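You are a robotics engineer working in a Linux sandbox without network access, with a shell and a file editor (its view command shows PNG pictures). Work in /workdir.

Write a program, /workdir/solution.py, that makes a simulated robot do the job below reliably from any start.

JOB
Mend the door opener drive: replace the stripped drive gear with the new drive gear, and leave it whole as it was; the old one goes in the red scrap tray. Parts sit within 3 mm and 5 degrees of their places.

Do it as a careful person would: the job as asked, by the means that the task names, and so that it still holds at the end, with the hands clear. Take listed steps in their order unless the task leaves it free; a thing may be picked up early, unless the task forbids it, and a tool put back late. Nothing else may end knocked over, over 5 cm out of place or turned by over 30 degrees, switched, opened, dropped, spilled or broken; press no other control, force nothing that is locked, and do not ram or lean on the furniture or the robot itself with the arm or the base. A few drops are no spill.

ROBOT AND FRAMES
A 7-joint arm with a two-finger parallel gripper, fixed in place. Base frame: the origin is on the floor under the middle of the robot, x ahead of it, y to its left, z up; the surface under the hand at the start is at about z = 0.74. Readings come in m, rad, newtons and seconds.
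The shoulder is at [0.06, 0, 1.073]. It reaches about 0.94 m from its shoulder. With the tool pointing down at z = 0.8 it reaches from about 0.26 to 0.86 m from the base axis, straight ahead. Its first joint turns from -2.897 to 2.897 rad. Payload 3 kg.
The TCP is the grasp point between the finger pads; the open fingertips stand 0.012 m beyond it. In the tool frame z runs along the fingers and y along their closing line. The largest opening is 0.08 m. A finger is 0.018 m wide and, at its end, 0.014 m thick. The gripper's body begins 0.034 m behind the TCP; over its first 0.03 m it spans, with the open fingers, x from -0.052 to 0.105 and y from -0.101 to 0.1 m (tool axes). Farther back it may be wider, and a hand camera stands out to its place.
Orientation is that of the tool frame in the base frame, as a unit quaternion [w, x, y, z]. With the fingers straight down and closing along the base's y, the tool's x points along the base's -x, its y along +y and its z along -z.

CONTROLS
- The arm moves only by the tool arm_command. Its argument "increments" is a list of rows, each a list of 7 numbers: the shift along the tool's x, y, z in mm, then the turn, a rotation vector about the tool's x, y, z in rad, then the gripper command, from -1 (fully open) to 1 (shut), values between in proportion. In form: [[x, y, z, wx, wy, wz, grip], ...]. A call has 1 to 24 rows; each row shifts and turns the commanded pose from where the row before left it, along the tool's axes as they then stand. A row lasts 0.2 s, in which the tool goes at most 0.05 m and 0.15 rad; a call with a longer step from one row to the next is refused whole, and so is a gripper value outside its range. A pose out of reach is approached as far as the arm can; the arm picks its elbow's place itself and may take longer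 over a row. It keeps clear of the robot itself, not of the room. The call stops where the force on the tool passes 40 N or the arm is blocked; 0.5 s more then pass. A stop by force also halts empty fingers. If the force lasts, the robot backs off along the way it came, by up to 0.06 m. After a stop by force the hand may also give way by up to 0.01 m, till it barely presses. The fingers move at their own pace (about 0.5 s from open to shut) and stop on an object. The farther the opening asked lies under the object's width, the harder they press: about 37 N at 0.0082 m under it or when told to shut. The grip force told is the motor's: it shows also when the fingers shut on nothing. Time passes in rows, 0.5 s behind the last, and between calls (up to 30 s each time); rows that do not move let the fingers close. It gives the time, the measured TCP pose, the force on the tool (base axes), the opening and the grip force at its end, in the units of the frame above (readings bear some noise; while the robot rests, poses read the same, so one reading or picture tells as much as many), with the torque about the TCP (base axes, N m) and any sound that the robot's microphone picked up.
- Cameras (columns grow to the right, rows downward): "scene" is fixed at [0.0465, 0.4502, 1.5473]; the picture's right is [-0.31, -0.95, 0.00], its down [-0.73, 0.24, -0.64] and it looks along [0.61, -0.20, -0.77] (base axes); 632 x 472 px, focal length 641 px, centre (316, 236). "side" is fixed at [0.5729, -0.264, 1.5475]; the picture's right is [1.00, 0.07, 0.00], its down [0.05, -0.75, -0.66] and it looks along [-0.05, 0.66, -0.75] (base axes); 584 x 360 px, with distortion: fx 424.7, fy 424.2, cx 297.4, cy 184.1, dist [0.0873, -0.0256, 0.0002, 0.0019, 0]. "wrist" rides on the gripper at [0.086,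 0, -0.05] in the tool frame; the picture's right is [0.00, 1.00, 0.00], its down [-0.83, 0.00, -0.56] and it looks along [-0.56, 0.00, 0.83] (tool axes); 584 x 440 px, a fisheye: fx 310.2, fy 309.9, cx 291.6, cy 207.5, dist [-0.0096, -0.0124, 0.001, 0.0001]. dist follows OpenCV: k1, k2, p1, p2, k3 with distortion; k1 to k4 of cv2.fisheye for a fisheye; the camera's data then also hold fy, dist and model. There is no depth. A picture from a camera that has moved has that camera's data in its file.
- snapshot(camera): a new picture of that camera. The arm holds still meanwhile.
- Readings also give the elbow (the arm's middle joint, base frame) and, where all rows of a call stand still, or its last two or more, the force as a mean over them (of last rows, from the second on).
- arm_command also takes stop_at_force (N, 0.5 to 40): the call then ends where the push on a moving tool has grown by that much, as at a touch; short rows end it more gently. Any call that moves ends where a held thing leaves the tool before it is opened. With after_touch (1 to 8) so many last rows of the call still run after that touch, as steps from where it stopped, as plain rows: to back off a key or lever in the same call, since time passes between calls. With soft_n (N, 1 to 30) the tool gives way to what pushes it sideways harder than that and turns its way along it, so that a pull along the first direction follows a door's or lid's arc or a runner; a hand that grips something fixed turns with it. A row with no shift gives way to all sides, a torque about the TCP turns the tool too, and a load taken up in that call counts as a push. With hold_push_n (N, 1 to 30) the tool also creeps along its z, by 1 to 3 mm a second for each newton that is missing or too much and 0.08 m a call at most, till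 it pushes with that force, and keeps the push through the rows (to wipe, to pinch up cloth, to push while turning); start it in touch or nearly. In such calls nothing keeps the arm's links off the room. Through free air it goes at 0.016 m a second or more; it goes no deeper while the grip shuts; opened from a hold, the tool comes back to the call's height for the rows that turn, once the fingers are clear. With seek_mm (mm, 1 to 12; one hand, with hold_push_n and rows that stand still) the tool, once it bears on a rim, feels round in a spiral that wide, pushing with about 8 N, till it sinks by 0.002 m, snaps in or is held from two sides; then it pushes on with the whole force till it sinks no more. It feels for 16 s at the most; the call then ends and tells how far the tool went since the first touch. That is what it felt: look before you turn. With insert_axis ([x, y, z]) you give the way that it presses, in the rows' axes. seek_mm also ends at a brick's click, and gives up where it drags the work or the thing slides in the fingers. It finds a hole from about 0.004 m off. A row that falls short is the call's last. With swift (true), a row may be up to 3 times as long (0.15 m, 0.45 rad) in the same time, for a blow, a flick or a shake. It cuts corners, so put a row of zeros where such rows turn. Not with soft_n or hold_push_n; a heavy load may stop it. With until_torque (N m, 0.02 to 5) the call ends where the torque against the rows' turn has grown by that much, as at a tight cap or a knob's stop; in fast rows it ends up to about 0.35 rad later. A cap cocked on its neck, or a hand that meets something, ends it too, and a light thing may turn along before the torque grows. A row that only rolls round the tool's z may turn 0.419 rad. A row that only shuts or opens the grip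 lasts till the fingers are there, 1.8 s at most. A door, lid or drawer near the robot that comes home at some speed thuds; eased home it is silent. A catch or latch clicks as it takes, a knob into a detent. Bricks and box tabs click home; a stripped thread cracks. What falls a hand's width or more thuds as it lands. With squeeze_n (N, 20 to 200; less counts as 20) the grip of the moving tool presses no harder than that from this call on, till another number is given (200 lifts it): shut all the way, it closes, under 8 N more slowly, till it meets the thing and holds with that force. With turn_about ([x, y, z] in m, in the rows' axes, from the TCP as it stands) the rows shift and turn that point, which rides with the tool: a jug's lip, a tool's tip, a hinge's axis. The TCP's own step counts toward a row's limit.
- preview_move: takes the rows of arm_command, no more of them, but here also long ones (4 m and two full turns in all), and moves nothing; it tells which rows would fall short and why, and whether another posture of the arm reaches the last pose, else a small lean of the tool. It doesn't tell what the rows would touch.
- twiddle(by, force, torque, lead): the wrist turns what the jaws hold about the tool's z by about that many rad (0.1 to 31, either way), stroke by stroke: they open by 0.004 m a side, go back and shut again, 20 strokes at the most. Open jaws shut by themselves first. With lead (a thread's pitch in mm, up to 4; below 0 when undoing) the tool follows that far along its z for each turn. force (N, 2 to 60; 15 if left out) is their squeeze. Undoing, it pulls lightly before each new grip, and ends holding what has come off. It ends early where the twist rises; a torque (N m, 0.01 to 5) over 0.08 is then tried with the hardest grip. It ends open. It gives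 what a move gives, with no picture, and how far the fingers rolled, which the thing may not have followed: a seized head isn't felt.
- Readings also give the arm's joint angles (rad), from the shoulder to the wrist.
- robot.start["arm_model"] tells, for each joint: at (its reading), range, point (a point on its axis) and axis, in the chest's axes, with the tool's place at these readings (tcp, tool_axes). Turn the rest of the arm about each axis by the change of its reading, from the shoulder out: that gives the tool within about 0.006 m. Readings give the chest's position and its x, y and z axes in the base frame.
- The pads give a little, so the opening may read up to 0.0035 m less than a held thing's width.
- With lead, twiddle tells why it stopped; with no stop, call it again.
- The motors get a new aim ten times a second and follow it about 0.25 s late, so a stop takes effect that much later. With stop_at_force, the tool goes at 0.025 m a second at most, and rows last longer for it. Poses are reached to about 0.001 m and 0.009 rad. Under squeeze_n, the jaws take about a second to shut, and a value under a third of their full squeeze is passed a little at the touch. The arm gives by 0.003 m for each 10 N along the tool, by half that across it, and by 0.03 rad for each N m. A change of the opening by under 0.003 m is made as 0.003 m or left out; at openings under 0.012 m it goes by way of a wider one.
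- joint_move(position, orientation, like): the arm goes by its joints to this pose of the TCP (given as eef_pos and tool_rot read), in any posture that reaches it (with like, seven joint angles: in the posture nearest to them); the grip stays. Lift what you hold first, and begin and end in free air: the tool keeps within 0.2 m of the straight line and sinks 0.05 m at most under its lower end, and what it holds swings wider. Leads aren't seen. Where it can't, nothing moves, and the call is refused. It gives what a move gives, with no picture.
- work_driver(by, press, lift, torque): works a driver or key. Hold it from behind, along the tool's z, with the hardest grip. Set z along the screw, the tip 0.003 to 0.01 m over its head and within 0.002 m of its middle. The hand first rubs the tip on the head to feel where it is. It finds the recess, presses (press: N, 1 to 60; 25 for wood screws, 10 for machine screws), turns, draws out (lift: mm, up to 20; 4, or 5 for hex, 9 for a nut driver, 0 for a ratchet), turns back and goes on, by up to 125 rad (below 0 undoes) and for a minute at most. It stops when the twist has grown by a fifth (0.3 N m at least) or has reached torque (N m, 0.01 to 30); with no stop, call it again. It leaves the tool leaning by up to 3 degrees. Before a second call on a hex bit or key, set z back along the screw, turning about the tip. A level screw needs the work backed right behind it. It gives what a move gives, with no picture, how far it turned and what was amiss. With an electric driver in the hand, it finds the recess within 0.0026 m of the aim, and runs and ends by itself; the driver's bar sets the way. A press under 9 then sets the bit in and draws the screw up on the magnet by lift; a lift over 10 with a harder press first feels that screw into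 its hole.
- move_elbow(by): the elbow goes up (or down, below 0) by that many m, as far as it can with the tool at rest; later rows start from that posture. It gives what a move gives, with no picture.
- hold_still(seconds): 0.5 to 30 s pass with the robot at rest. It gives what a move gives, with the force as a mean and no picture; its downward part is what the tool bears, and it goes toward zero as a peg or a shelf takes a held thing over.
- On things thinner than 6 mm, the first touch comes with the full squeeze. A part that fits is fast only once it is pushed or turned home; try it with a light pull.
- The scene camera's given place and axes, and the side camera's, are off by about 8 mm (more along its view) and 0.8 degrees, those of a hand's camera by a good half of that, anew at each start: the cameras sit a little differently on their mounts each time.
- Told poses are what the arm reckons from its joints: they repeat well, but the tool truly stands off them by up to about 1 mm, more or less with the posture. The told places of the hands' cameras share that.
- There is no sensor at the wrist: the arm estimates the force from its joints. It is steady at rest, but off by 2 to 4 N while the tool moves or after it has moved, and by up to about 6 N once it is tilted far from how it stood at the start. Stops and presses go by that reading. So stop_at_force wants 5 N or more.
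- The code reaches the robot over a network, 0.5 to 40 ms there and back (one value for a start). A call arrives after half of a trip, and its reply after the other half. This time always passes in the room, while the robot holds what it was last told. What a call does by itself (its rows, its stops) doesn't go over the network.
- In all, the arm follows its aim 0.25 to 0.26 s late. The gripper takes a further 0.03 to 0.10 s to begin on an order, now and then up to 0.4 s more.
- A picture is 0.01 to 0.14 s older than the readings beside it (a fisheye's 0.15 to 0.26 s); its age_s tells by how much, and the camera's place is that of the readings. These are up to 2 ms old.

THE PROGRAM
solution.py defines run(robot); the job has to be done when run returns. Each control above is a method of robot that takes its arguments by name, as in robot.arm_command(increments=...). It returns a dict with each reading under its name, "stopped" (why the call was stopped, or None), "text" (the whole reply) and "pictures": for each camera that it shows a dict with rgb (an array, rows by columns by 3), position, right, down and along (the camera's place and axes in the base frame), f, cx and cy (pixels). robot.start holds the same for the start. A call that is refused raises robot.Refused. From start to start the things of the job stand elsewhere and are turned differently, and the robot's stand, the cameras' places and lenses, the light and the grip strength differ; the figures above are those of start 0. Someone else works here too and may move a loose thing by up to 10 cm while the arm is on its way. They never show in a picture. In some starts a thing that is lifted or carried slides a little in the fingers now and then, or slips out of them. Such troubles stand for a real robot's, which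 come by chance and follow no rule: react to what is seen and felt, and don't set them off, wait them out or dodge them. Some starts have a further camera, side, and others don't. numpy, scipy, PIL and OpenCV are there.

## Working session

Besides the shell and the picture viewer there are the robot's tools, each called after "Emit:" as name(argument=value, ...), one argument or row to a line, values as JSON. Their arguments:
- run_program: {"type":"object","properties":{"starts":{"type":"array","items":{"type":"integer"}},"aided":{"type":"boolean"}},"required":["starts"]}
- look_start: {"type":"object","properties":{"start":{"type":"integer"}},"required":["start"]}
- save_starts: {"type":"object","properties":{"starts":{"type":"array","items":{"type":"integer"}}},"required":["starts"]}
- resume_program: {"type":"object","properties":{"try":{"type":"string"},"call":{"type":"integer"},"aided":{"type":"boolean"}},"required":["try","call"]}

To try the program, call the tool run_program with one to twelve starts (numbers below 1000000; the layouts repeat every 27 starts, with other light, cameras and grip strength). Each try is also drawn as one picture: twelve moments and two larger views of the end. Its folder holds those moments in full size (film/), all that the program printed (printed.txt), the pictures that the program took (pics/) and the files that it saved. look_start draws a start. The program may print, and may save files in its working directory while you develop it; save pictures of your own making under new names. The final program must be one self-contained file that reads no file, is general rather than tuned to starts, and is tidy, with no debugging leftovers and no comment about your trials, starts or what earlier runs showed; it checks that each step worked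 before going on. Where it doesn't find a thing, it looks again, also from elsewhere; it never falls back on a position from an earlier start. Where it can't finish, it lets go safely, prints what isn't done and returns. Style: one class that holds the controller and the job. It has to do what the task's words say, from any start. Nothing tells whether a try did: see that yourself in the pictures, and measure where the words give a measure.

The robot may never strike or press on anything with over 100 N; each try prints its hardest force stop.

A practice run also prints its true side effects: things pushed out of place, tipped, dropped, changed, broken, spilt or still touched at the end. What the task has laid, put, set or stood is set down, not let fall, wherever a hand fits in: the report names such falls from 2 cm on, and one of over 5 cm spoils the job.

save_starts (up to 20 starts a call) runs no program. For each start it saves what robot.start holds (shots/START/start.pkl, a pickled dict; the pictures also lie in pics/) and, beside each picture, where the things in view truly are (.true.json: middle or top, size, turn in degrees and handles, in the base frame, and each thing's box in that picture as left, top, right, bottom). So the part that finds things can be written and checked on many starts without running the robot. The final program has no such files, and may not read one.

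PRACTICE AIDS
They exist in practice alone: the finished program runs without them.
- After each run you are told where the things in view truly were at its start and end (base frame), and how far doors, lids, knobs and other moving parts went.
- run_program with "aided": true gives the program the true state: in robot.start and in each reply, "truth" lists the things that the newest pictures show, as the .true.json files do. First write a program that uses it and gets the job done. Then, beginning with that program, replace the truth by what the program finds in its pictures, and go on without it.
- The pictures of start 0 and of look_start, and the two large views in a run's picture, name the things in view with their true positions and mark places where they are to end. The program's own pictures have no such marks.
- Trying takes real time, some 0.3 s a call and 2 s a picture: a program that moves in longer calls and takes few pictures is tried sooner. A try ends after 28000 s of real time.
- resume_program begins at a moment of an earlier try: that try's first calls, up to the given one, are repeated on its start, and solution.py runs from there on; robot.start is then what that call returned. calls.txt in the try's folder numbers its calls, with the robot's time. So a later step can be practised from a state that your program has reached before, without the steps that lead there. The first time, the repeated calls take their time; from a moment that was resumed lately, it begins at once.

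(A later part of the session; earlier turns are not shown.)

Emit:
run_program(
  starts=[237,244,301,302,303,304,305,306,307,315],
  aided=true,
)

```text
start 237: the program ran to its end; ended at 454 s after 231 calls; force stops 0; side effects: none; picture: runs/038_start237/film.png
truly, at the start (base frame, m): new drive gear middle [0.44, 0.736, 0.756], turned 87.0 degrees; shaft collar middle [0.46, 0.431, 0.831], turned -45.0 degrees; limit gear middle [0.46, 0.431, 0.849], turned -45.0 degrees; retainer cap middle [0.46, 0.431, 0.869], turned -45.0 degrees; stripped drive gear middle [0.46, 0.431, 0.806], turned -135.0 degrees; red scrap tray top [0.68, 0.175, 0.744], turned -36.0 degrees
truly, at the end (base frame, m): new drive gear middle [0.46, 0.432, 0.806], turned -135.0 degrees; shaft collar middle [0.459, 0.431, 0.831], turned -44.0 degrees; limit gear middle [0.459, 0.431, 0.849], turned -49.0 degrees; retainer cap middle [0.46, 0.431, 0.869], turned -45.0 degrees; stripped drive gear middle [0.681, 0.176, 0.76], turned -122.0 degrees; red scrap tray top [0.68, 0.175, 0.744], turned -36.0 degrees; scrap tray middle [0.68, 0.175, 0.754], turned -36.0 degrees
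The drive is mended and the stripped gear is in the scrap tr

start 244: the program ran to its end; ended at 435 s after 210 calls; force stops 0; side effects: none; picture: runs/038_start244/film.png
truly, at the start (base frame, m): new drive gear middle [0.425, 0.734, 0.756], turned -157.0 degrees; shaft collar middle [0.53, 0.502, 0.831], turned -45.0 degrees; limit gear middle [0.53, 0.502, 0.849], turned -45.0 degrees; retainer cap middle [0.53, 0.502, 0.869], turned -45.0 degrees; stripped drive gear middle [0.53, 0.502, 0.806], turned -135.0 degrees; red scrap tray top [0.731, 0.228, 0.744], turned -23.0 degrees
truly, at the end (base frame, m): new drive gear middle [0.53, 0.503, 0.806], turned -136.0 degrees; shaft collar middle [0.531, 0.502, 0.831], turned -45.0 degrees; limit gear middle [0.531, 0.502, 0.849], turned 27.0 degrees; retainer cap middle [0.53, 0.502, 0.869], turned -43.0 degrees; stripped drive gear middle [0.729, 0.229, 0.76], turned -131.0 degrees; red scrap tray top [0.731, 0.228, 0.744], turned -23.0 degrees; scrap tray middle [0.731, 0.228, 0.754], turned -23.0 degrees; leaflet middle [0.774, 0.637, 0.873], turned -44.0 degrees
The drive is mended and the stripped gear is in the scrap tr

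start 301: the program ran to its end; ended at 392 s after 198 calls; force stops 0; side effects: none; picture: runs/038_start301/film.png
truly, at the start (base frame, m): new drive gear middle [0.388, 0.424, 0.756], turned -67.0 degrees; shaft collar middle [0.495, 0.467, 0.831], turned -45.0 degrees; limit gear middle [0.495, 0.467, 0.849], turned -45.0 degrees; retainer cap middle [0.495, 0.467, 0.869], turned -45.0 degrees; stripped drive gear middle [0.495, 0.467, 0.806], turned -135.0 degrees; red scrap tray top [0.635, 0.2, 0.744], turned -35.0 degrees
truly, at the end (base frame, m): new drive gear middle [0.495, 0.466, 0.806], turned -137.0 degrees; shaft collar middle [0.496, 0.467, 0.831], turned -45.0 degrees; limit gear middle [0.495, 0.467, 0.849], turned -45.0 degrees; retainer cap middle [0.495, 0.467, 0.869], turned 9.0 degrees; stripped drive gear middle [0.637, 0.2, 0.76], turned -131.0 degrees; red scrap tray top [0.635, 0.2, 0.744], turned -35.0 degrees; scrap tray middle [0.635, 0.2, 0.754], turned -35.0 degrees; leaflet middle [0.753, 0.565, 0.873], turned -38.0 degrees
The drive is mended and the stripped gear is in the scrap tr

start 302: the program ran to its end; ended at 409 s after 212 calls; force stops 0; side effects: none; picture: runs/038_start302/film.png
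truly, at the start (base frame, m): new drive gear middle [0.304, 0.499, 0.756], turned -146.0 degrees; shaft collar middle [0.46, 0.361, 0.831], turned -45.0 degrees; limit gear middle [0.46, 0.361, 0.849], turned -45.0 degrees; retainer cap middle [0.46, 0.361, 0.869], turned -45.0 degrees; stripped drive gear middle [0.46, 0.361, 0.806], turned -135.0 degrees; red scrap tray top [0.617, 0.104, 0.744], turned -73.0 degrees; leaflet middle [0.604, 0.557, 0.873], turned -36.0 degrees; scrap tray middle [0.617, 0.104, 0.754], turned -73.0 degrees
truly, at the end (base frame, m): new drive gear middle [0.46, 0.36, 0.806], turned -136.0 degrees; shaft collar middle [0.46, 0.36, 0.831], turned -45.0 degrees; limit gear middle [0.46, 0.361, 0.849], turned -45.0 degrees; retainer cap middle [0.46, 0.361, 0.869], turned -45.0 degrees; stripped drive gear middle [0.615, 0.104, 0.76], turned -137.0 degrees; red scrap tray top [0.617, 0.104, 0.744], turned -73.0 degrees; scrap tray middle [0.617, 0.104, 0.754], turned -73.0 degrees
The drive is mended and the stripped gear is in the scrap tr

start 303: the program ran to its end; ended at 454 s after 226 calls; force stops 0; side effects: none; picture: runs/038_start303/film.png
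truly, at the start (base frame, m): new drive gear middle [0.467, 0.543, 0.756], turned 115.0 degrees; shaft collar middle [0.601, 0.431, 0.831], turned -45.0 degrees; limit gear middle [0.601, 0.431, 0.849], turned -45.0 degrees; retainer cap middle [0.601, 0.431, 0.869], turned -45.0 degrees; stripped drive gear middle [0.601, 0.431, 0.806], turned -135.0 degrees; red scrap tray top [0.802, 0.212, 0.744], turned -40.0 degrees
truly, at the end (base frame, m): new drive gear middle [0.601, 0.432, 0.806], turned -135.0 degrees; shaft collar middle [0.601, 0.432, 0.831], turned -45.0 degrees; limit gear middle [0.602, 0.432, 0.849], turned -45.0 degrees; retainer cap middle [0.601, 0.431, 0.869], turned -45.0 degrees; stripped drive gear middle [0.803, 0.209, 0.76], turned 16.0 degrees; red scrap tray top [0.802, 0.212, 0.744], turned -40.0 degrees; scrap tray middle [0.802, 0.212, 0.754], turned -40.0 degrees
The drive is mended and the stripped gear is in the scrap tr

start 304: the program ran to its end; ended at 497 s after 253 calls; force stops 0; side effects: none; picture: runs/038_start304/film.png
truly, at the start (base frame, m): new drive gear middle [0.421, 0.633, 0.756], turned -67.0 degrees; shaft collar middle [0.495, 0.467, 0.831], turned -45.0 degrees; limit gear middle [0.495, 0.467, 0.849], turned -45.0 degrees; retainer cap middle [0.495, 0.467, 0.869], turned -45.0 degrees; stripped drive gear middle [0.495, 0.467, 0.806], turned -135.0 degrees; red scrap tray top [0.659, 0.213, 0.744], turned -38.0 degrees
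truly, at the end (base frame, m): new drive gear middle [0.495, 0.466, 0.806], turned -134.0 degrees; shaft collar middle [0.495, 0.467, 0.831], turned 0.0 degrees; limit gear middle [0.495, 0.467, 0.849], turned -45.0 degrees; retainer cap middle [0.495, 0.467, 0.869], turned -45.0 degrees; stripped drive gear middle [0.658, 0.211, 0.76], turned -131.0 degrees; red scrap tray top [0.659, 0.213, 0.744], turned -38.0 degrees; scrap tray middle [0.659, 0.213, 0.754], turned -38.0 degrees; leaflet middle [0.767, 0.564, 0.873], turned -52.0 degrees
The drive is mended and the stripped gear is in the scrap tr

start 305: the program ran to its end; ended at 472 s after 241 calls; force stops 0; side effects: none; picture: runs/038_start305/film.png
truly, at the start (base frame, m): new drive gear middle [0.441, 0.443, 0.756], turned 107.0 degrees; shaft collar middle [0.566, 0.396, 0.831], turned -45.0 degrees; limit gear middle [0.566, 0.396, 0.849], turned -45.0 degrees; retainer cap middle [0.566, 0.396, 0.869], turned -45.0 degrees; stripped drive gear middle [0.566, 0.396, 0.806], turned -135.0 degrees; red scrap tray top [0.778, 0.142, 0.744], turned -38.0 degrees
truly, at the end (base frame, m): new drive gear middle [0.565, 0.396, 0.806], turned -134.0 degrees; shaft collar middle [0.566, 0.396, 0.831], turned -58.0 degrees; limit gear middle [0.566, 0.396, 0.849], turned -37.0 degrees; retainer cap middle [0.566, 0.396, 0.869], turned -45.0 degrees; stripped drive gear middle [0.777, 0.139, 0.76], turned -139.0 degrees; red scrap tray top [0.778, 0.142, 0.744], turned -38.0 degrees; scrap tray middle [0.778, 0.142, 0.754], turned -38.0 degrees
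The drive is mended and the stripped gear is in the scrap tr

start 306: the program ran to its end; ended at 557 s after 287 calls; force stops 1, the hardest at 52 N; side effects: none; picture: runs/038_start306/film.png
truly, at the start (base frame, m): new drive gear middle [0.398, 0.523, 0.756], turned 147.0 degrees; shaft collar middle [0.495, 0.325, 0.831], turned -45.0 degrees; limit gear middle [0.495, 0.325, 0.849], turned -45.0 degrees; retainer cap middle [0.495, 0.325, 0.869], turned -45.0 degrees; stripped drive gear middle [0.495, 0.325, 0.806], turned -135.0 degrees; red scrap tray top [0.675, 0.051, 0.744], turned -15.0 degrees
truly, at the end (base frame, m): new drive gear middle [0.495, 0.325, 0.806], turned -134.0 degrees; shaft collar middle [0.495, 0.326, 0.831], turned -45.0 degrees; limit gear middle [0.495, 0.326, 0.849], turned -45.0 degrees; retainer cap middle [0.495, 0.325, 0.869], turned -45.0 degrees; stripped drive gear middle [0.677, 0.051, 0.76], turned -129.0 degrees; red scrap tray top [0.675, 0.051, 0.744], turned -15.0 degrees; scrap tray middle [0.675, 0.051, 0.754], turned -15.0 degrees
The drive is mended and the stripped gear is in the scrap tr

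start 307: the program ran to its end; ended at 647 s after 262 calls; force stops 0; side effects: og gear on the floor; picture: runs/038_start307/film.png
truly, at the start (base frame, m): new drive gear middle [0.405, 0.398, 0.756], turned 41.0 degrees; shaft collar middle [0.53, 0.431, 0.831], turned -45.0 degrees; limit gear middle [0.53, 0.431, 0.849], turned -45.0 degrees; retainer cap middle [0.53, 0.431, 0.869], turned -45.0 degrees; stripped drive gear middle [0.53, 0.431, 0.806], turned -135.0 degrees; red scrap tray top [0.677, 0.2, 0.744], turned -32.0 degrees
truly, at the end (base frame, m): new drive gear middle [-0.717, 0.733, 0.016], turned -4.0 degrees; shaft collar middle [0.499, 0.603, 0.748], turned -45.0 degrees; limit gear middle [0.397, 0.502, 0.75], turned -45.0 degrees; retainer cap middle [0.419, 0.569, 0.748], turned -45.0 degrees; stripped drive gear middle [0.677, 0.198, 0.76], turned 88.0 degrees; red scrap tray top [0.677, 0.2, 0.744], turned -32.0 degrees; scrap tray middle [0.677, 0.2, 0.754], turned -32.0 degrees; leaflet middle [0.825, 0.58, 0.873], turned -33.0 degrees
Stopped: the new drive gear is lost. Not done: fit the new d

start 315: the program ran to its end; ended at 415 s after 205 calls; force stops 0; side effects: none; picture: runs/038_start315/film.png
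truly, at the start (base frame, m): new drive gear middle [0.492, 0.18, 0.756], turned -177.0 degrees; shaft collar middle [0.58, -0.02, 0.831], turned -90.0 degrees; limit gear middle [0.58, -0.02, 0.849], turned -90.0 degrees; retainer cap middle [0.58, -0.02, 0.869], turned -90.0 degrees; stripped drive gear middle [0.58, -0.02, 0.806], turned -180.0 degrees; red scrap tray top [0.524, -0.347, 0.744], turned -120.0 degrees
truly, at the end (base frame, m): new drive gear middle [0.58, -0.02, 0.806], turned 180.0 degrees; shaft collar middle [0.58, -0.02, 0.831], turned -90.0 degrees; limit gear middle [0.58, -0.02, 0.849], turned 113.0 degrees; retainer cap middle [0.58, -0.02, 0.869], turned -90.0 degrees; stripped drive gear middle [0.522, -0.347, 0.76], turned -177.0 degrees; red scrap tray top [0.524, -0.347, 0.744], turned -120.0 degrees; scrap tray middle [0.524, -0.347, 0.754], turned -120.0 degrees
The drive is mended and the stripped gear is in the scrap tr
```

```bash
cd /workdir; grep -n "passed its limit" runs/038_start306/trace.txt | cut -c1-400; python tr.py '038*' | cut -c1-500; wc -l job.py
```

```text
692:              #185 t=371 arm 24r  -> [0.4926, 0.3279, 0.8504] F[2.4, 5.3, -1.7] o0.0124 stopped in row 17: the force on the tool passed its limit at 52 N (the readings are from after the stop); the commanded pose is now the measured one 
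038_start237  0.72) 
  remove:limit@48 DROP [56: limit slipped] find 
  scrap:stripped@92 DROP [100: old slipped] find insp+@107(0.436 0.298 L0 740 0.54) 
  mount:new@134 restage 
  check_scrap:stripped@226 [230: DONE] cpu 34
038_start244  0.56) 
  remove:retainer@30 DROP [37: cap slipped] find insp+@46(0.107 0.742 L0 740 0.90) 
  remove:limit@48 DROP [55: limit slipped] find insp+@62(0.313 0.529 L118 740 0.51) 
  set_aside:limit@97 stand_up insp+@113(0.332 0.654 L0 740 0.69) 
  mount:new@113 restage 
  check_scrap:stripped@205 [209: DONE] cpu 38
038_start301  0.72) 
  remove:retainer@31 DROP [38: cap slipped] find insp+@45(0.405 0.523 L0 740 0.89) 
  mount:new@94 restage DROP [103: new slipped] find insp+@110(0.328 0.518 L0 740 0.73) 
  check_scrap:stripped@193 [197: DONE] cpu 33
038_start302  0.68) 
  remove:retainer@31 DROP [37: cap slipped] find 
  scrap:stripped@85 DROP [93: old slipped] find insp+@100(0.413 0.249 L0 740 0.55) 
  check_scrap:stripped@207 [211: DONE] cpu 29
038_start303  0.68) 
  remove:retainer@30 DROP [38: cap slipped] find insp+@45(0.417 0.617 L0 740 0.93) 
  remove:limit@47 DROP [56: limit slipped] find insp+@63(0.541 0.460 L0 752 0.54) 
  set_aside:limit@97 restage 
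  mount:new@109 restage 
  mount:shaft@142 [144: collar is not where it was.] find insp+@151(0.635 0.593 L0 740 0.96) restage 
  check_scrap:stripped@221 [225: DONE] cpu 42
038_start304  0.70) 
  remove:shaft@64 DROP [71: collar slipped] find insp+@78(0.395 0.488 L90 740 0.58) 
  set_aside:shaft@104 stand_up make_room insp+@123(0.292 0.575 L90 740 0.79) [123: hand did not fit round the collar.] stand_up DROP [139: collar slipped] find insp+@147(0.278 0.647 L90 740 0.72) stand_up insp+@170(0.232 0.706 L0 740 1.00) 
  check_scrap:stripped@248 [252: DONE] cpu 43
038_start305  0.73) 
  remove:shaft@58 DROP [66: collar slipped] find LOOSE insp+@73(0.387 0.568 L90 742 0.77) 
  set_aside:shaft@99 stand_up make_room DROP [107: collar slipped] find insp+@114(0.345 0.536 L90 740 0.67) stand_up insp+@136(0.263 0.656 L0 740 0.91) 
  mount:new@136 restage 
  check_scrap:stripped@236 [240: DONE] cpu 39
038_start306  0.67) 
  scrap:stripped@73 DROP [81: old slipped] find insp+@88(0.451 0.212 L0 740 0.51) 
  mount:new@115 restage [126: new slipped] find insp+@133(0.397 0.525 L0 740 0.68) restage DROP [169: new slipped] find RETAKE [185: new slipped] find RETAKE 
  check_scrap:stripped@282 [286: DONE] cpu 43
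038_start307  0.73) 
  mount:new@91 [93: new is not where it was.] find insp+@100(0.451 0.349 L0 740 0.71) DROP [117: new slipped] find insp-x22 [261: Stopped: the new is lost. Not done: fit the new d] cpu 115
038_start315  0.70) 
  remove:retainer@33 DROP 
  remove:limit@46 DROP [54: limit slipped] find insp+@63(0.658 0.214 L118 740 0.53) find insp+@74(0.515 0.255 L0 740 0.74) 
  set_aside:limit@107 stand_up insp+@124(0.680 0.235 L0 740 0.63) 
  check_scrap:stripped@200 [204: DONE] cpu 36
1299 job.py
```

```bash
cd /workdir; sed -n 1,450p job.py
```

```text
"""Replaces the stripped drive gear of a door opener drive.

The cap, the limit gear and the collar come off the shaft and are stood on the table. The stripped gear goes
into the scrap tray, the new gear goes onto the shaft's key, and the other parts go back in their order.

Lengths are in metres and angles in degrees. A tool pose is (point, yaw, tilt): the hand camera is on the side
opposite to yaw, and tilt leans the wrist towards yaw. A part's place is its foot (the middle of its lower face)
and its axes. The drive's frame has its origin under the shaft, x towards the motor and y towards the worm.
"""
from types import SimpleNamespace as Record

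import cv2
import numpy as np
from scipy.ndimage import maximum_filter1d
from scipy.optimize import least_squares
from scipy.spatial.transform import Rotation

EAST, NORTH, UP = LEVEL = np.eye(3)
FLAT = EAST + NORTH

TABLE, TRAY_FLOOR, PLATE, TRAY_RIM, SHAFT_TOP, ABOVE_ALL = 0.74, 0.744, 0.752, 0.768, 0.8705, 1.02
TRAY_HALF = np.array([0.065, 0.06])
PLATE_SPANS = (-0.075, 0.175), (-0.06, 0.1)
DRIVE_BLOCKS = (  # x span, y span, top: tabs, plate, capacitor, pedestal, key, bracket, worm, axle, motor, shaft
    ((-0.092, 0.192), (-0.004, 0.036), 0.746), (*PLATE_SPANS, PLATE), ((0.083, 0.18), (-0.05, 0.0), 0.79),
    ((-0.013, 0.013), (-0.009, 0.009), 0.792), ((-0.009, 0.009), (-0.013, 0.013), 0.815),
    ((-0.057, -0.051), (0.027, 0.055), 0.812), ((-0.025, 0.025), (0.029, 0.053), 0.811),
    ((-0.055, 0.07), (0.035, 0.045), 0.804), ((0.068, 0.165), (-0.005, 0.088), 0.848),
    ((-0.006, 0.006), (-0.006, 0.006), SHAFT_TOP))
LEAFLET_WIDTH, LEAFLET_DEPTH, LEAFLET_SLOPE, CAN_TOP = 0.42, 0.193, 1.77, 0.802
MAP_SPANS, CELL = ((-0.8, 0.8), (-0.35, 0.6)), 0.002
LOOKOUTS = (0.03, -0.02), (0.32, -0.02), (-0.28, -0.04), (-0.26, 0.2), (0.34, 0.2), (-0.55, 0.05), (0.58, 0.05)

CAMERA = np.array([0.086, 0, -0.05])
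HAND_BLOCKS = (  # x, y and z spans in the tool's frame: palm, body, connector, camera, wrist
    ((-0.022, 0.022, 0.01), (-0.102, 0.102, 0.01), (-0.06, -0.034, 0.03)),
    ((-0.033, 0.033, 0.01), (-0.102, 0.102, 0.01), (-0.125, -0.07, 0.02)),
    ((-0.053, -0.03, 0.01), (-0.03, 0.03, 0.01), (-0.1, -0.046, 0.015)),
    ((0.07, 0.104, 0.01), (-0.018, 0.018, 0.01), (-0.075, -0.052, 0.012)),
    ((0.068, 0.078, 0.01), (-0.018, 0.018, 0.01), (-0.036, -0.036, 0.01)),
    ((-0.055, 0.055, 0.02), (-0.055, 0.055, 0.02), (-0.22, -0.13, 0.03)),
    ((-0.08, 0.08, 0.04), (-0.08, 0.08, 0.04), (-0.36, -0.26, 0.05)))
TILTS = 0, 20, -20, 40, -30, 50
GEAR_TILT, GEAR_YAW = 40, 180  # the lean at which the palm clears the shaft while a drive gear is on its seat
KEY_YAW = -90
HOVER, REACH = 0.05, 0.88
THINNEST = 0.014  # every part is thicker than this, the bare shaft is thinner
ATTEMPTS = 25


def make_part(name, colour, seat, grip, leans, rings, circles):
    """A turned part: rings (inner and outer radius, bottom, top) and sharp circles (radius, height) in mm."""
    rings, circles = np.array(rings) / 1000, np.array(circles) / 1000
    return Record(name=name, colour=colour, seat=seat, grip=grip, leans=leans, rings=rings, circles=circles,
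                  hub=rings[0, 1], radius=rings[:, 1].max(), height=rings[:, 3].max(), place=None, seen=None,
                  mounted=True, fell=False)


def make_parts():
    gear = (0.79, 0.0297, (90, 136, 180), [(6.3, 14, 0, 33), (14, 24, 0, 10), (24, 31.5, 0, 16)],
            [(6.4, 33), (14, 32.8), (24, 16.2), (14, 10.2), (6.4, 0)])
    return (
        make_part('retainer cap', 'green', 0.861, 0.014, (90, 180), [(6.3, 11.5, 0, 15.7), (0, 10.3, 10, 17)],
                  [(10.1, 17), (11.5, 15.7), (11.5, 0.3), (6.3, 0)]),
        make_part('limit gear', 'black', 0.839, 0.0215, (90, 118, 180), [(6.5, 10, 0, 20), (10, 16.5, 0, 8)],
                  [(6.8, 20), (10, 20), (10, 8), (6.8, 0)]),
        make_part('shaft collar', 'yellow', 0.823, 0.017, (90,), [(6.5, 10.5, 0, 16)],
                  [(6.7, 16), (10.5, 15.9), (6.7, 0), (10.5, 0.1)]),
        make_part('stripped drive gear', 'brown', *gear),
        make_part('new drive gear', 'white', *gear))


# ---------------------------------------------------------------------------------------------------- geometry

def heading(yaw):
    return np.stack([np.cos(np.radians(yaw)), np.sin(np.radians(yaw)), 0 * np.asarray(yaw)], -1)


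def bearing(vector):
    return np.degrees(np.arctan2(vector[1], vector[0]))


def wrap(angle, low=-180):
    return (angle - low) % 360 + low


def unit(vectors):
    return vectors / (np.linalg.norm(vectors, axis=-1, keepdims=True) + 1e-12)


def apart(one, other):
    return np.linalg.norm((one - other)[..., :2], axis=-1)


def turned(yaw, lean=0):
    return Rotation.from_euler('ZY', [yaw, lean], degrees=True).as_matrix()


def attitude(yaw, tilt):
    return turned(yaw, tilt) * [-1, 1, -1]


def lean_of(axes):
    return np.degrees(np.arccos(np.clip(axes[2, 2], -1, 1)))


def mesh(*spans):
    """An array of points that fill a box; a span is (low, high, spacing)."""
    lines = [np.linspace(low, high, int(np.ceil((high - low) / step - 1e-6)) + 1) for low, high, step in spans]
    return np.stack(np.meshgrid(*lines, indexing='ij'), -1)


def lattice(*spans):
    return mesh(*spans).reshape(-1, len(spans))


def ramp(values, low, high):
    return np.clip((values - low) / (high - low), 0, 1)


def disc(radius):
    return cv2.getStructuringElement(cv2.MORPH_ELLIPSE, (2 * round(radius) + 1,) * 2)


def depth_in(chart):
    """How far each cell of a chart lies inside its true cells."""
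    return cv2.distanceTransform(chart.astype(np.uint8), cv2.DIST_L2, 5) * CELL


def rim_points(part):
    """Points round the outer corners of a part, in its own frame."""
    ring = heading(np.arange(0, 360, 15))
    return np.vstack([ring * outer + UP * z for _, outer, *ends in part.rings for z in ends])


def corners_of(part, place):
    return place.foot + rim_points(part) @ place.axes.T


def middle_of(part, place):
    return place.foot + place.axes[:, 2] * part.height / 2


def resting(part, axes, spot, support):
    """The place of a part with these axes that rests on a support with its middle over a spot."""
    foot = (spot - axes[:, 2] * part.height / 2) * FLAT + UP * (support - (rim_points(part) @ axes[2]).min())
    return Record(foot=foot, axes=axes, support=support)


def hand_points(gap):
    """Points that fill the hand, in the tool's frame."""
    finger = np.vstack([lattice((-0.009, 0.009, 0.005), (0, 0.014, 0.005), (-0.008, 0.012, 0.01)),
                        lattice((-0.011, 0.011, 0.006), (0, 0.028, 0.005), (-0.034, -0.014, 0.01))]) + NORTH * gap / 2
    return np.vstack([finger, finger * [1, -1, 1], *(lattice(*block) for block in HAND_BLOCKS)])


def tip_drop(tilt):
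    """How far the lowest corner of a fingertip is under the TCP."""
    return 0.012 * np.cos(np.radians(tilt)) + 0.009 * abs(np.sin(np.radians(tilt)))


def grip_of(part, place, yaw, tilt, shift=0):
    """The TCP's point and the width between the pads for a grip, which may be shifted off the pads' middle.
    A part is taken by its hub if that is on top."""
    axis = place.axes[:, 2]
    if lean_of(place.axes) < (50 if part.radius > 2 * part.hub else 20):
        slant = tilt - np.degrees(np.arctan2(axis @ heading(yaw), axis[2]))
        rise = tip_drop(slant) - tip_drop(0) + min(part.radius * np.radians(lean_of(place.axes)), 0.005)
        return place.foot + axis * (part.grip + rise) + heading(yaw) * (slant / 10000 + shift), 2 * part.hub
    closing = heading(yaw + 90)
    extent = corners_of(part, place) @ closing
    point = place.foot + axis * part.rings[part.rings[:, 1].argmax(), 2:].mean()
    point += closing * ((extent.min() + extent.max()) / 2 - point @ closing)
    point[2] = max(point[2] + 0.003, place.support + tip_drop(tilt) + 0.002)
    return point + heading(yaw) * shift, np.ptp(extent)


# ------------------------------------------------------------------------------------------------------ vision

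def white_balance(picture):
    """The gains that undo a camera's colour cast, from a wide view: its cooler parts are the room's warm greys."""
    pixels = picture['rgb'].reshape(-1, 3)
    logs = np.log(pixels[(pixels.min(1) > 40) & (pixels.max(1) < 250)] + 4.0)
    cool = np.argsort(logs[:, 0] - logs[:, 2])[len(logs) // 10:len(logs) * 4 // 10]
    return np.exp([0.04, 0, -0.07] - np.median(logs[cool] - logs[cool, 1:2], 0)).astype(np.float32)


def make_view(picture, gains, fix):
    """A picture with its camera's pose, its edge strengths and its maps of colours."""
    view = Record(picture=picture)
    aim_view(view, fix)
    root = cv2.GaussianBlur(np.sqrt((picture['rgb'] + np.float32(4)) * gains + 2), (0, 0), 0.8)
    gx, gy = (cv2.Scharr(root, -1, *order, scale=1 / 32) for order in ((1, 0), (0, 1)))
    view.tensor = np.dstack([(gx * gx).sum(2), (gx * gy).sum(2), (gy * gy).sum(2)])
    logs = np.log(root ** 2 - 2)
    red, yellow, light = logs[..., 0] - logs[..., 1], logs[..., 1] - logs[..., 2], logs.mean(2)
    wood = ramp(red + yellow, 0.3, 0.42) * ramp(red, 0.05, 0.12) * ramp(red, 0.6, 0.45)
    grey = ramp(abs(red) + abs(yellow), 0.42, 0.28)
    light -= np.average(light, weights=wood + 0.001)
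    busy = cv2.GaussianBlur(np.sqrt(view.tensor[..., 0] + view.tensor[..., 2]) / root.mean(2), (0, 0), 2)
    busy /= np.median(busy[wood >= wood.mean()])
    view.colours = dict(
        wood=wood, grey=grey, bare=np.maximum(wood, ramp(cv2.dilate(busy, disc(8)), 6, 4)),
        yellow=ramp(yellow, 0.55, 0.75) * ramp(red, -0.2, -0.08),
        brown=ramp(yellow, 0.15, 0.28) * ramp(red, 0, 0.06) * ramp(red, 0.6, 0.45) * ramp(busy, 1.4, 2.8),
        red=ramp(red, 0.55, 0.8) * ramp(yellow, 0.5, 0.3), green=ramp(red, -0.1, -0.3) * ramp(yellow, 0.05, 0.2),
        black=grey * ramp(light, 0.1, -0.5), white=grey * ramp(light, -0.6, 0.2))
    view.light, view.clear = light, np.ones_like(light)
    return view


def aim_view(view, fix):
    """Sets a view's pose from the told one and a correction (shift, turn) of the camera's mount."""
    told = view.picture
    axes = Rotation.from_matrix(np.array([told['right'], told['down'], told['along']]).T).as_matrix()
    view.eye = np.array(told['position']) + axes @ fix[:3]
    view.axes = axes @ Rotation.from_rotvec(fix[3:]).as_matrix()


def project(view, points):
    told = view.picture
    local = (points - view.eye) @ view.axes
    if told.get('model') == 'fisheye':
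        spread = np.hypot(local[..., 0], local[..., 1]) + 1e-12
        angle = np.arctan2(spread, local[..., 2])
        scale = angle * np.polyval([*told['dist'][::-1], 1], angle ** 2) / spread
    else:
        scale = 1 / np.maximum(local[..., 2], 0.01)
    return local[..., :2] * scale[..., None] * [told['f'], told.get('fy', told['f'])] + [told['cx'], told['cy']]


def sample(image, pixels):
    """The values of an image at a two-dimensional array of pixels."""
    return cv2.remap(image, pixels.astype(np.float32), None, cv2.INTER_LINEAR)


def colour_at(view, colour, points):
    """How much of a colour shows at a two-dimensional array of points; nothing where the hand hides them."""
    return sample(view.colours[colour] * view.clear, project(view, points))


def edges_at(view, points, steps):
    """How clearly edges run along the steps at sets of points, from -1 to 1."""
    centre = points[len(points) // 2]
    tx, ty = unit(project(view, centre + steps / 2) - project(view, centre - steps / 2)).T
    xx, xy, yy = np.moveaxis(sample(view.tensor, project(view, points)), -1, 0)
    along = np.sqrt(abs(xx * tx * tx + 2 * xy * tx * ty + yy * ty * ty))
    across = np.sqrt(abs(xx + yy - along ** 2))
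    return (across - along) / (across + along + 0.5)


def blobs(view, colour, grid, radius):
    """The points of a grid where a patch of the colour and radius stands out, the clearest first."""
    values = colour_at(view, colour, grid)
    size = radius / np.linalg.norm(grid[1, 0] - grid[0, 0])
    contrast = cv2.GaussianBlur(values, (0, 0), 0.6 * size) - cv2.GaussianBlur(values, (0, 0), 1.6 * size)
    peaks = (contrast == cv2.dilate(contrast, disc(size))) & (contrast > 0.12)
    return grid[peaks][np.argsort(-contrast[peaks])]


def solid(part, points):
    radial, axial = np.hypot(points[..., 0], points[..., 1]), points[..., 2]
    return np.any([(radial >= a) & (radial < b) & (axial > c) & (axial < d) for a, b, c, d in part.rings], 0)


def template(part, axes, eye):
    """What an eye sees of a part, both taken from the part's foot: edges, points on it and points beside it."""
    eye = eye @ axes
    ring = heading(bearing(eye) + np.arange(5, 360, 10))
    points = [ring * radius + UP * z for radius, z in part.circles]
    steps = [np.cross(UP, ring) * radius * np.radians(10) for radius, _ in part.circles]
    top = part.rings[0, 3]
    for side in (-1, 1):
        flank = heading(bearing(eye) + side * np.degrees(np.arccos(part.hub / max(part.hub, np.hypot(*eye[:2])))))
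        points.append(flank * part.hub + UP * np.linspace(0, top, 12)[1:-1, None])
        steps.append(np.tile(UP * top / 11, (10, 1)))
    points, steps = np.vstack(points), np.vstack(steps)
    sight = unit(eye - points)
    across = np.cross(sight, steps)
    rays = points[:, None] + sight[:, None] * np.arange(0.001, 2.5 * part.radius, 0.001)[:, None]
    seen = ~np.all([solid(part, rays + unit(across)[:, None] * side).any(1) for side in (-0.0003, 0.0003)], 0)

    middle, reach = UP * part.height / 2, 1.3 * np.hypot(part.radius, part.height / 2)
    sideways = unit(np.cross(eye - middle, [0.01, 0.02, 1]))
    screen = middle + mesh(*[(-reach, reach, reach / 10)] * 2) @ [sideways, np.cross(unit(eye - middle), sideways)]
    rays = screen[:, :, None] + unit(eye - screen)[:, :, None] * np.linspace(-reach, reach, 40)[:, None]
    hit = solid(part, rays).any(2)
    beside = cv2.dilate(hit.astype(np.uint8), np.ones((5, 5))) > hit
    return Record(points=points[seen] @ axes.T, steps=steps[seen] @ axes.T, on=screen[hit] @ axes.T,
                  beside=screen[beside] @ axes.T, weights=np.linalg.norm(across[seen], axis=1) / (10 * part.radius))


def fit(views, part, place, spans, step=0.001, finest=0.0001):
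    """The place, within the spans (vectors) round a guess, at which a part matches the views best. Its score tells
    how well it does, and its tint how much of the part's colour shows there."""
    foot, ways, halves = place.foot, unit(np.array(spans)), np.linalg.norm(spans, axis=1)
    shapes = [template(part, place.axes, view.eye - foot) for view in views]
    while True:
        feet = (foot + lattice(*[(-half, half, step) for half in halves]) @ ways)[:, None]
        scores, tints = np.zeros((2, len(feet)))
        for view, shape in zip(views, shapes):
            on, beside = (sample(view.colours[part.colour], project(view, feet + spots)).mean(1)
                          for spots in (shape.on, shape.beside))
            scores += (edges_at(view, feet + shape.points, shape.steps) - 0.15) @ shape.weights + (on - beside) / 2
            tints += on
        foot = feet[scores.argmax(), 0]
        if step <= finest:
            return Record(foot=foot, axes=place.axes, support=place.support, score=scores.max() / len(views),
                          tint=tints[scores.argmax()] / len(views))
        step /= 2.5
        halves = np.full(len(ways), 3 * step)


def best_of(places):
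    return max(places, key=lambda place: place.score)


def identify(views, part, spot, supports, turn_step):
    """The way of resting near a spot in which a part matches the views best."""
    def attempt(axes, middle, support, span):
        return fit(views, part, resting(part, axes, middle, support), LEVEL[:2] * span, span / 6, 0.0005)

    ways = [turned(yaw, lean) for lean in (0, *part.leans) for yaw in range(0, 360, turn_step if lean % 180 else 360)]
    place = best_of(attempt(axes, spot, support, 0.012) for axes in ways for support in supports)
    if 1 < lean_of(place.axes) < 179:
        place = best_of(attempt(turned(yaw) @ place.axes, middle_of(part, place), place.support, 0.003)
                        for yaw in np.linspace(-0.6, 0.6, 9) * turn_step)
    return place


def loosen(views, part, place):
    """The place nearby, at any height and lean, that matches the views best: a part may rest on an edge."""
    def attempt(axes, span):
        guess = Record(foot=middle_of(part, place) - axes[:, 2] * part.height / 2, axes=axes, support=TABLE)
        return fit(views, part, guess, LEVEL * span, span / 3, 0.0005)

    place = attempt(place.axes, 0.3 * part.radius + 0.003)
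    for step in (20, 12, 8, 5, 3):
        turns = Rotation.from_rotvec(heading(np.arange(0, 360, 60)) * np.radians(step)).as_matrix()
        place = best_of([place, *(attempt(place.axes @ turn, 0.003) for turn in turns)])
    place.support = max(corners_of(part, place)[:, 2].min(), TABLE)
    return place


def bore_first(views, cap, place):
    """The cap's place, turned end for end unless its foot is the end that shows a dark bore."""
    rings = np.multiply.outer([0.003, 0.009], heading(np.arange(0, 360, 20))) @ place.axes.T
    axis, doubt = place.axes[:, 2], 0
    for view in views:
        for side, end in ((-1, place.foot), (1, place.foot + axis * cap.height)):
            middle, rim = np.median(sample(view.light, project(view, end + rings)), 1)
            doubt += side * max(side * axis @ unit(view.eye - end) - 0.2, 0) * (rim - middle - 0.2)
    if doubt > 0:
        place.foot, place.axes = place.foot + axis * cap.height, turned(bearing(-axis), 180 - lean_of(place.axes))
    return place


def keyway_yaw(view, gear):
    """The direction of the keyway of an upright drive gear."""
    side = lattice((0.007, 0.009, 0.0004), (0.0025, 0.0025, 1))
    end = lattice((0.0095, 0.0095, 1), (-0.002, 0.002, 0.0007))
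    edges = np.vstack([side, side * [1, -1], end]) @ LEVEL[:2]
    steps = np.vstack([np.tile(EAST, (2 * len(side), 1)), np.tile(NORTH, (len(end), 1))]) * 0.0005
    top = fit([view], gear, gear.place, LEVEL[:2] * 0.002).foot + UP * gear.height
    return max(np.arange(360.0), key=lambda yaw: edges_at(
        view, (top + edges @ turned(yaw).T)[None], steps @ turned(yaw).T).sum())


def plate_yaw(view, shaft):
    """The direction of the drive's x, from its grey plate on the wooden table, and how well that shows."""
    def placed(points, yaws):
        return np.array([shaft * FLAT + UP * PLATE + points @ turned(yaw).T[:2] for yaw in yaws])

    (left, right), (front, back) = PLATE_SPANS
    plate = lattice((left + 0.005, right - 0.005, 0.01), (front + 0.005, back - 0.005, 0.01))
    table = np.vstack([lattice((left - 0.03, right + 0.03, 0.01), (front - 0.03, front - 0.008, 0.01)),
                       lattice((left - 0.04, left - 0.02, 0.01), (front, back, 0.01))])
    yaws = np.arange(0, 360, 2)
    scores = (colour_at(view, 'grey', placed(plate, yaws)).mean(1)
              * colour_at(view, 'wood', placed(table, yaws)).mean(1))
    yaws = yaws[scores.argmax()] + np.arange(-8, 8.1, 0.2)
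    along, across = np.arange(left, right, 0.004), np.arange(front, back, 0.004)
    sharpness = 0
    for points, way in ((np.c_[along, 0 * along + front], 0), (np.c_[0 * across + left, across], 90)):
        step = heading(yaws.mean() + way) * 0.001
        sharpness += np.max([edges_at(view, placed(points, yaws) + np.cross(UP, step) * shift, step[None]).sum(1)
                             for shift in np.arange(-4, 4.1, 0.5)], 0)
    return yaws[sharpness.argmax()], scores.max()


def leaflet_in(views, near, near_yaw):
    """The place of the leaflet that leans behind the drive: the middle of its lower edge, and its axes."""
    def border(points, way, inward):
        return np.max([edges_at(view, points, way[None] * 0.001).clip(0) * colour_at(view, 'grey', points + inward)
                       * (0.3 + colour_at(view, 'wood', points - inward)) for view in views], 0)

    lines = []
    for yaw in near_yaw + np.arange(-35, 35, 0.75):
        along, back, _ = turned(yaw).T
        points = near + mesh((-0.15, 0.15, CELL), (-0.45, 0.45, LEAFLET_WIDTH / 28)) @ [back, along]
        cover = cv2.blur(border(points, along, back * 0.008), (29, 1), borderType=cv2.BORDER_CONSTANT)
        lines.append(Record(middle=points.reshape(-1, 3)[cover.argmax()], axes=turned(yaw), score=cover.max()))
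    leaflet = best_of(lines)
    along, back, _ = leaflet.axes.T
    rise, half = unit(back + UP * LEAFLET_SLOPE), along * LEAFLET_WIDTH / 2
    middles = leaflet.middle + along * np.arange(-0.16, 0.16, 0.001)[:, None, None]
    scores = 2 * border(middles + np.linspace(-half, half, 43), along, back * 0.008).mean(1)
    for side in (-1, 1):
        flanks = border(middles + side * half + np.linspace(0, rise * 0.15, 16), rise, -side * along * 0.008)
        scores += maximum_filter1d(flanks.mean(1), 7)
    leaflet.middle = middles[scores.argmax(), 0]
    return leaflet


def tray_in(view, grid):
    """The likeliest place of the red tray within a grid of points at the height of its rim."""
    reddest = grid.reshape(-1, 3)[cv2.GaussianBlur(colour_at(view, 'red', grid), (0, 0), 8).argmax()]
    offsets = mesh(*[(-0.13, 0.13, CELL)] * 2) @ LEVEL[:2]
    trays = []
    for yaw in range(0, 180, 4):
        points = reddest + offsets @ turned(yaw).T
        cover = cv2.blur(colour_at(view, 'red', points) - colour_at(view, 'wood', points) / 2,
                         tuple(round(2 * half / CELL) for half in TRAY_HALF[::-1]))
        trays.append(Record(middle=points.reshape(-1, 3)[cover.argmax()], axes=turned(yaw), score=cover.max()))
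    return best_of(trays)


# ---------------------------------------------------------------------------------------------------------- job

class GearSwap:
    """The arm's controller and the job. A step that does not work out raises RuntimeError and is taken anew."""

    def __init__(self, robot):
        self.robot = robot
        self.reading = robot.start
        self.arm = {key: np.array(value) for key, value in robot.start['arm_model'].items()}
        self.shoulder = self.arm['point'][0] + robot.start['chest position']
        self.gap = 0.08
        self.gains = {camera: white_balance(picture) for camera, picture in robot.start['pictures'].items()}
        self.fix = np.zeros(6)
        self.parts = self.cap, self.limit, self.collar, self.old, self.new = make_parts()
        self.stack = self.new, self.collar, self.limit, self.cap
        self.new.mounted = False
        self.held = None
        self.snapped = False
        self.headroom = 0.018
        self.tray = None
        self.keyway = 0
        self.grip_lines = {}
        self.set_drive(np.zeros(3), 0)
```

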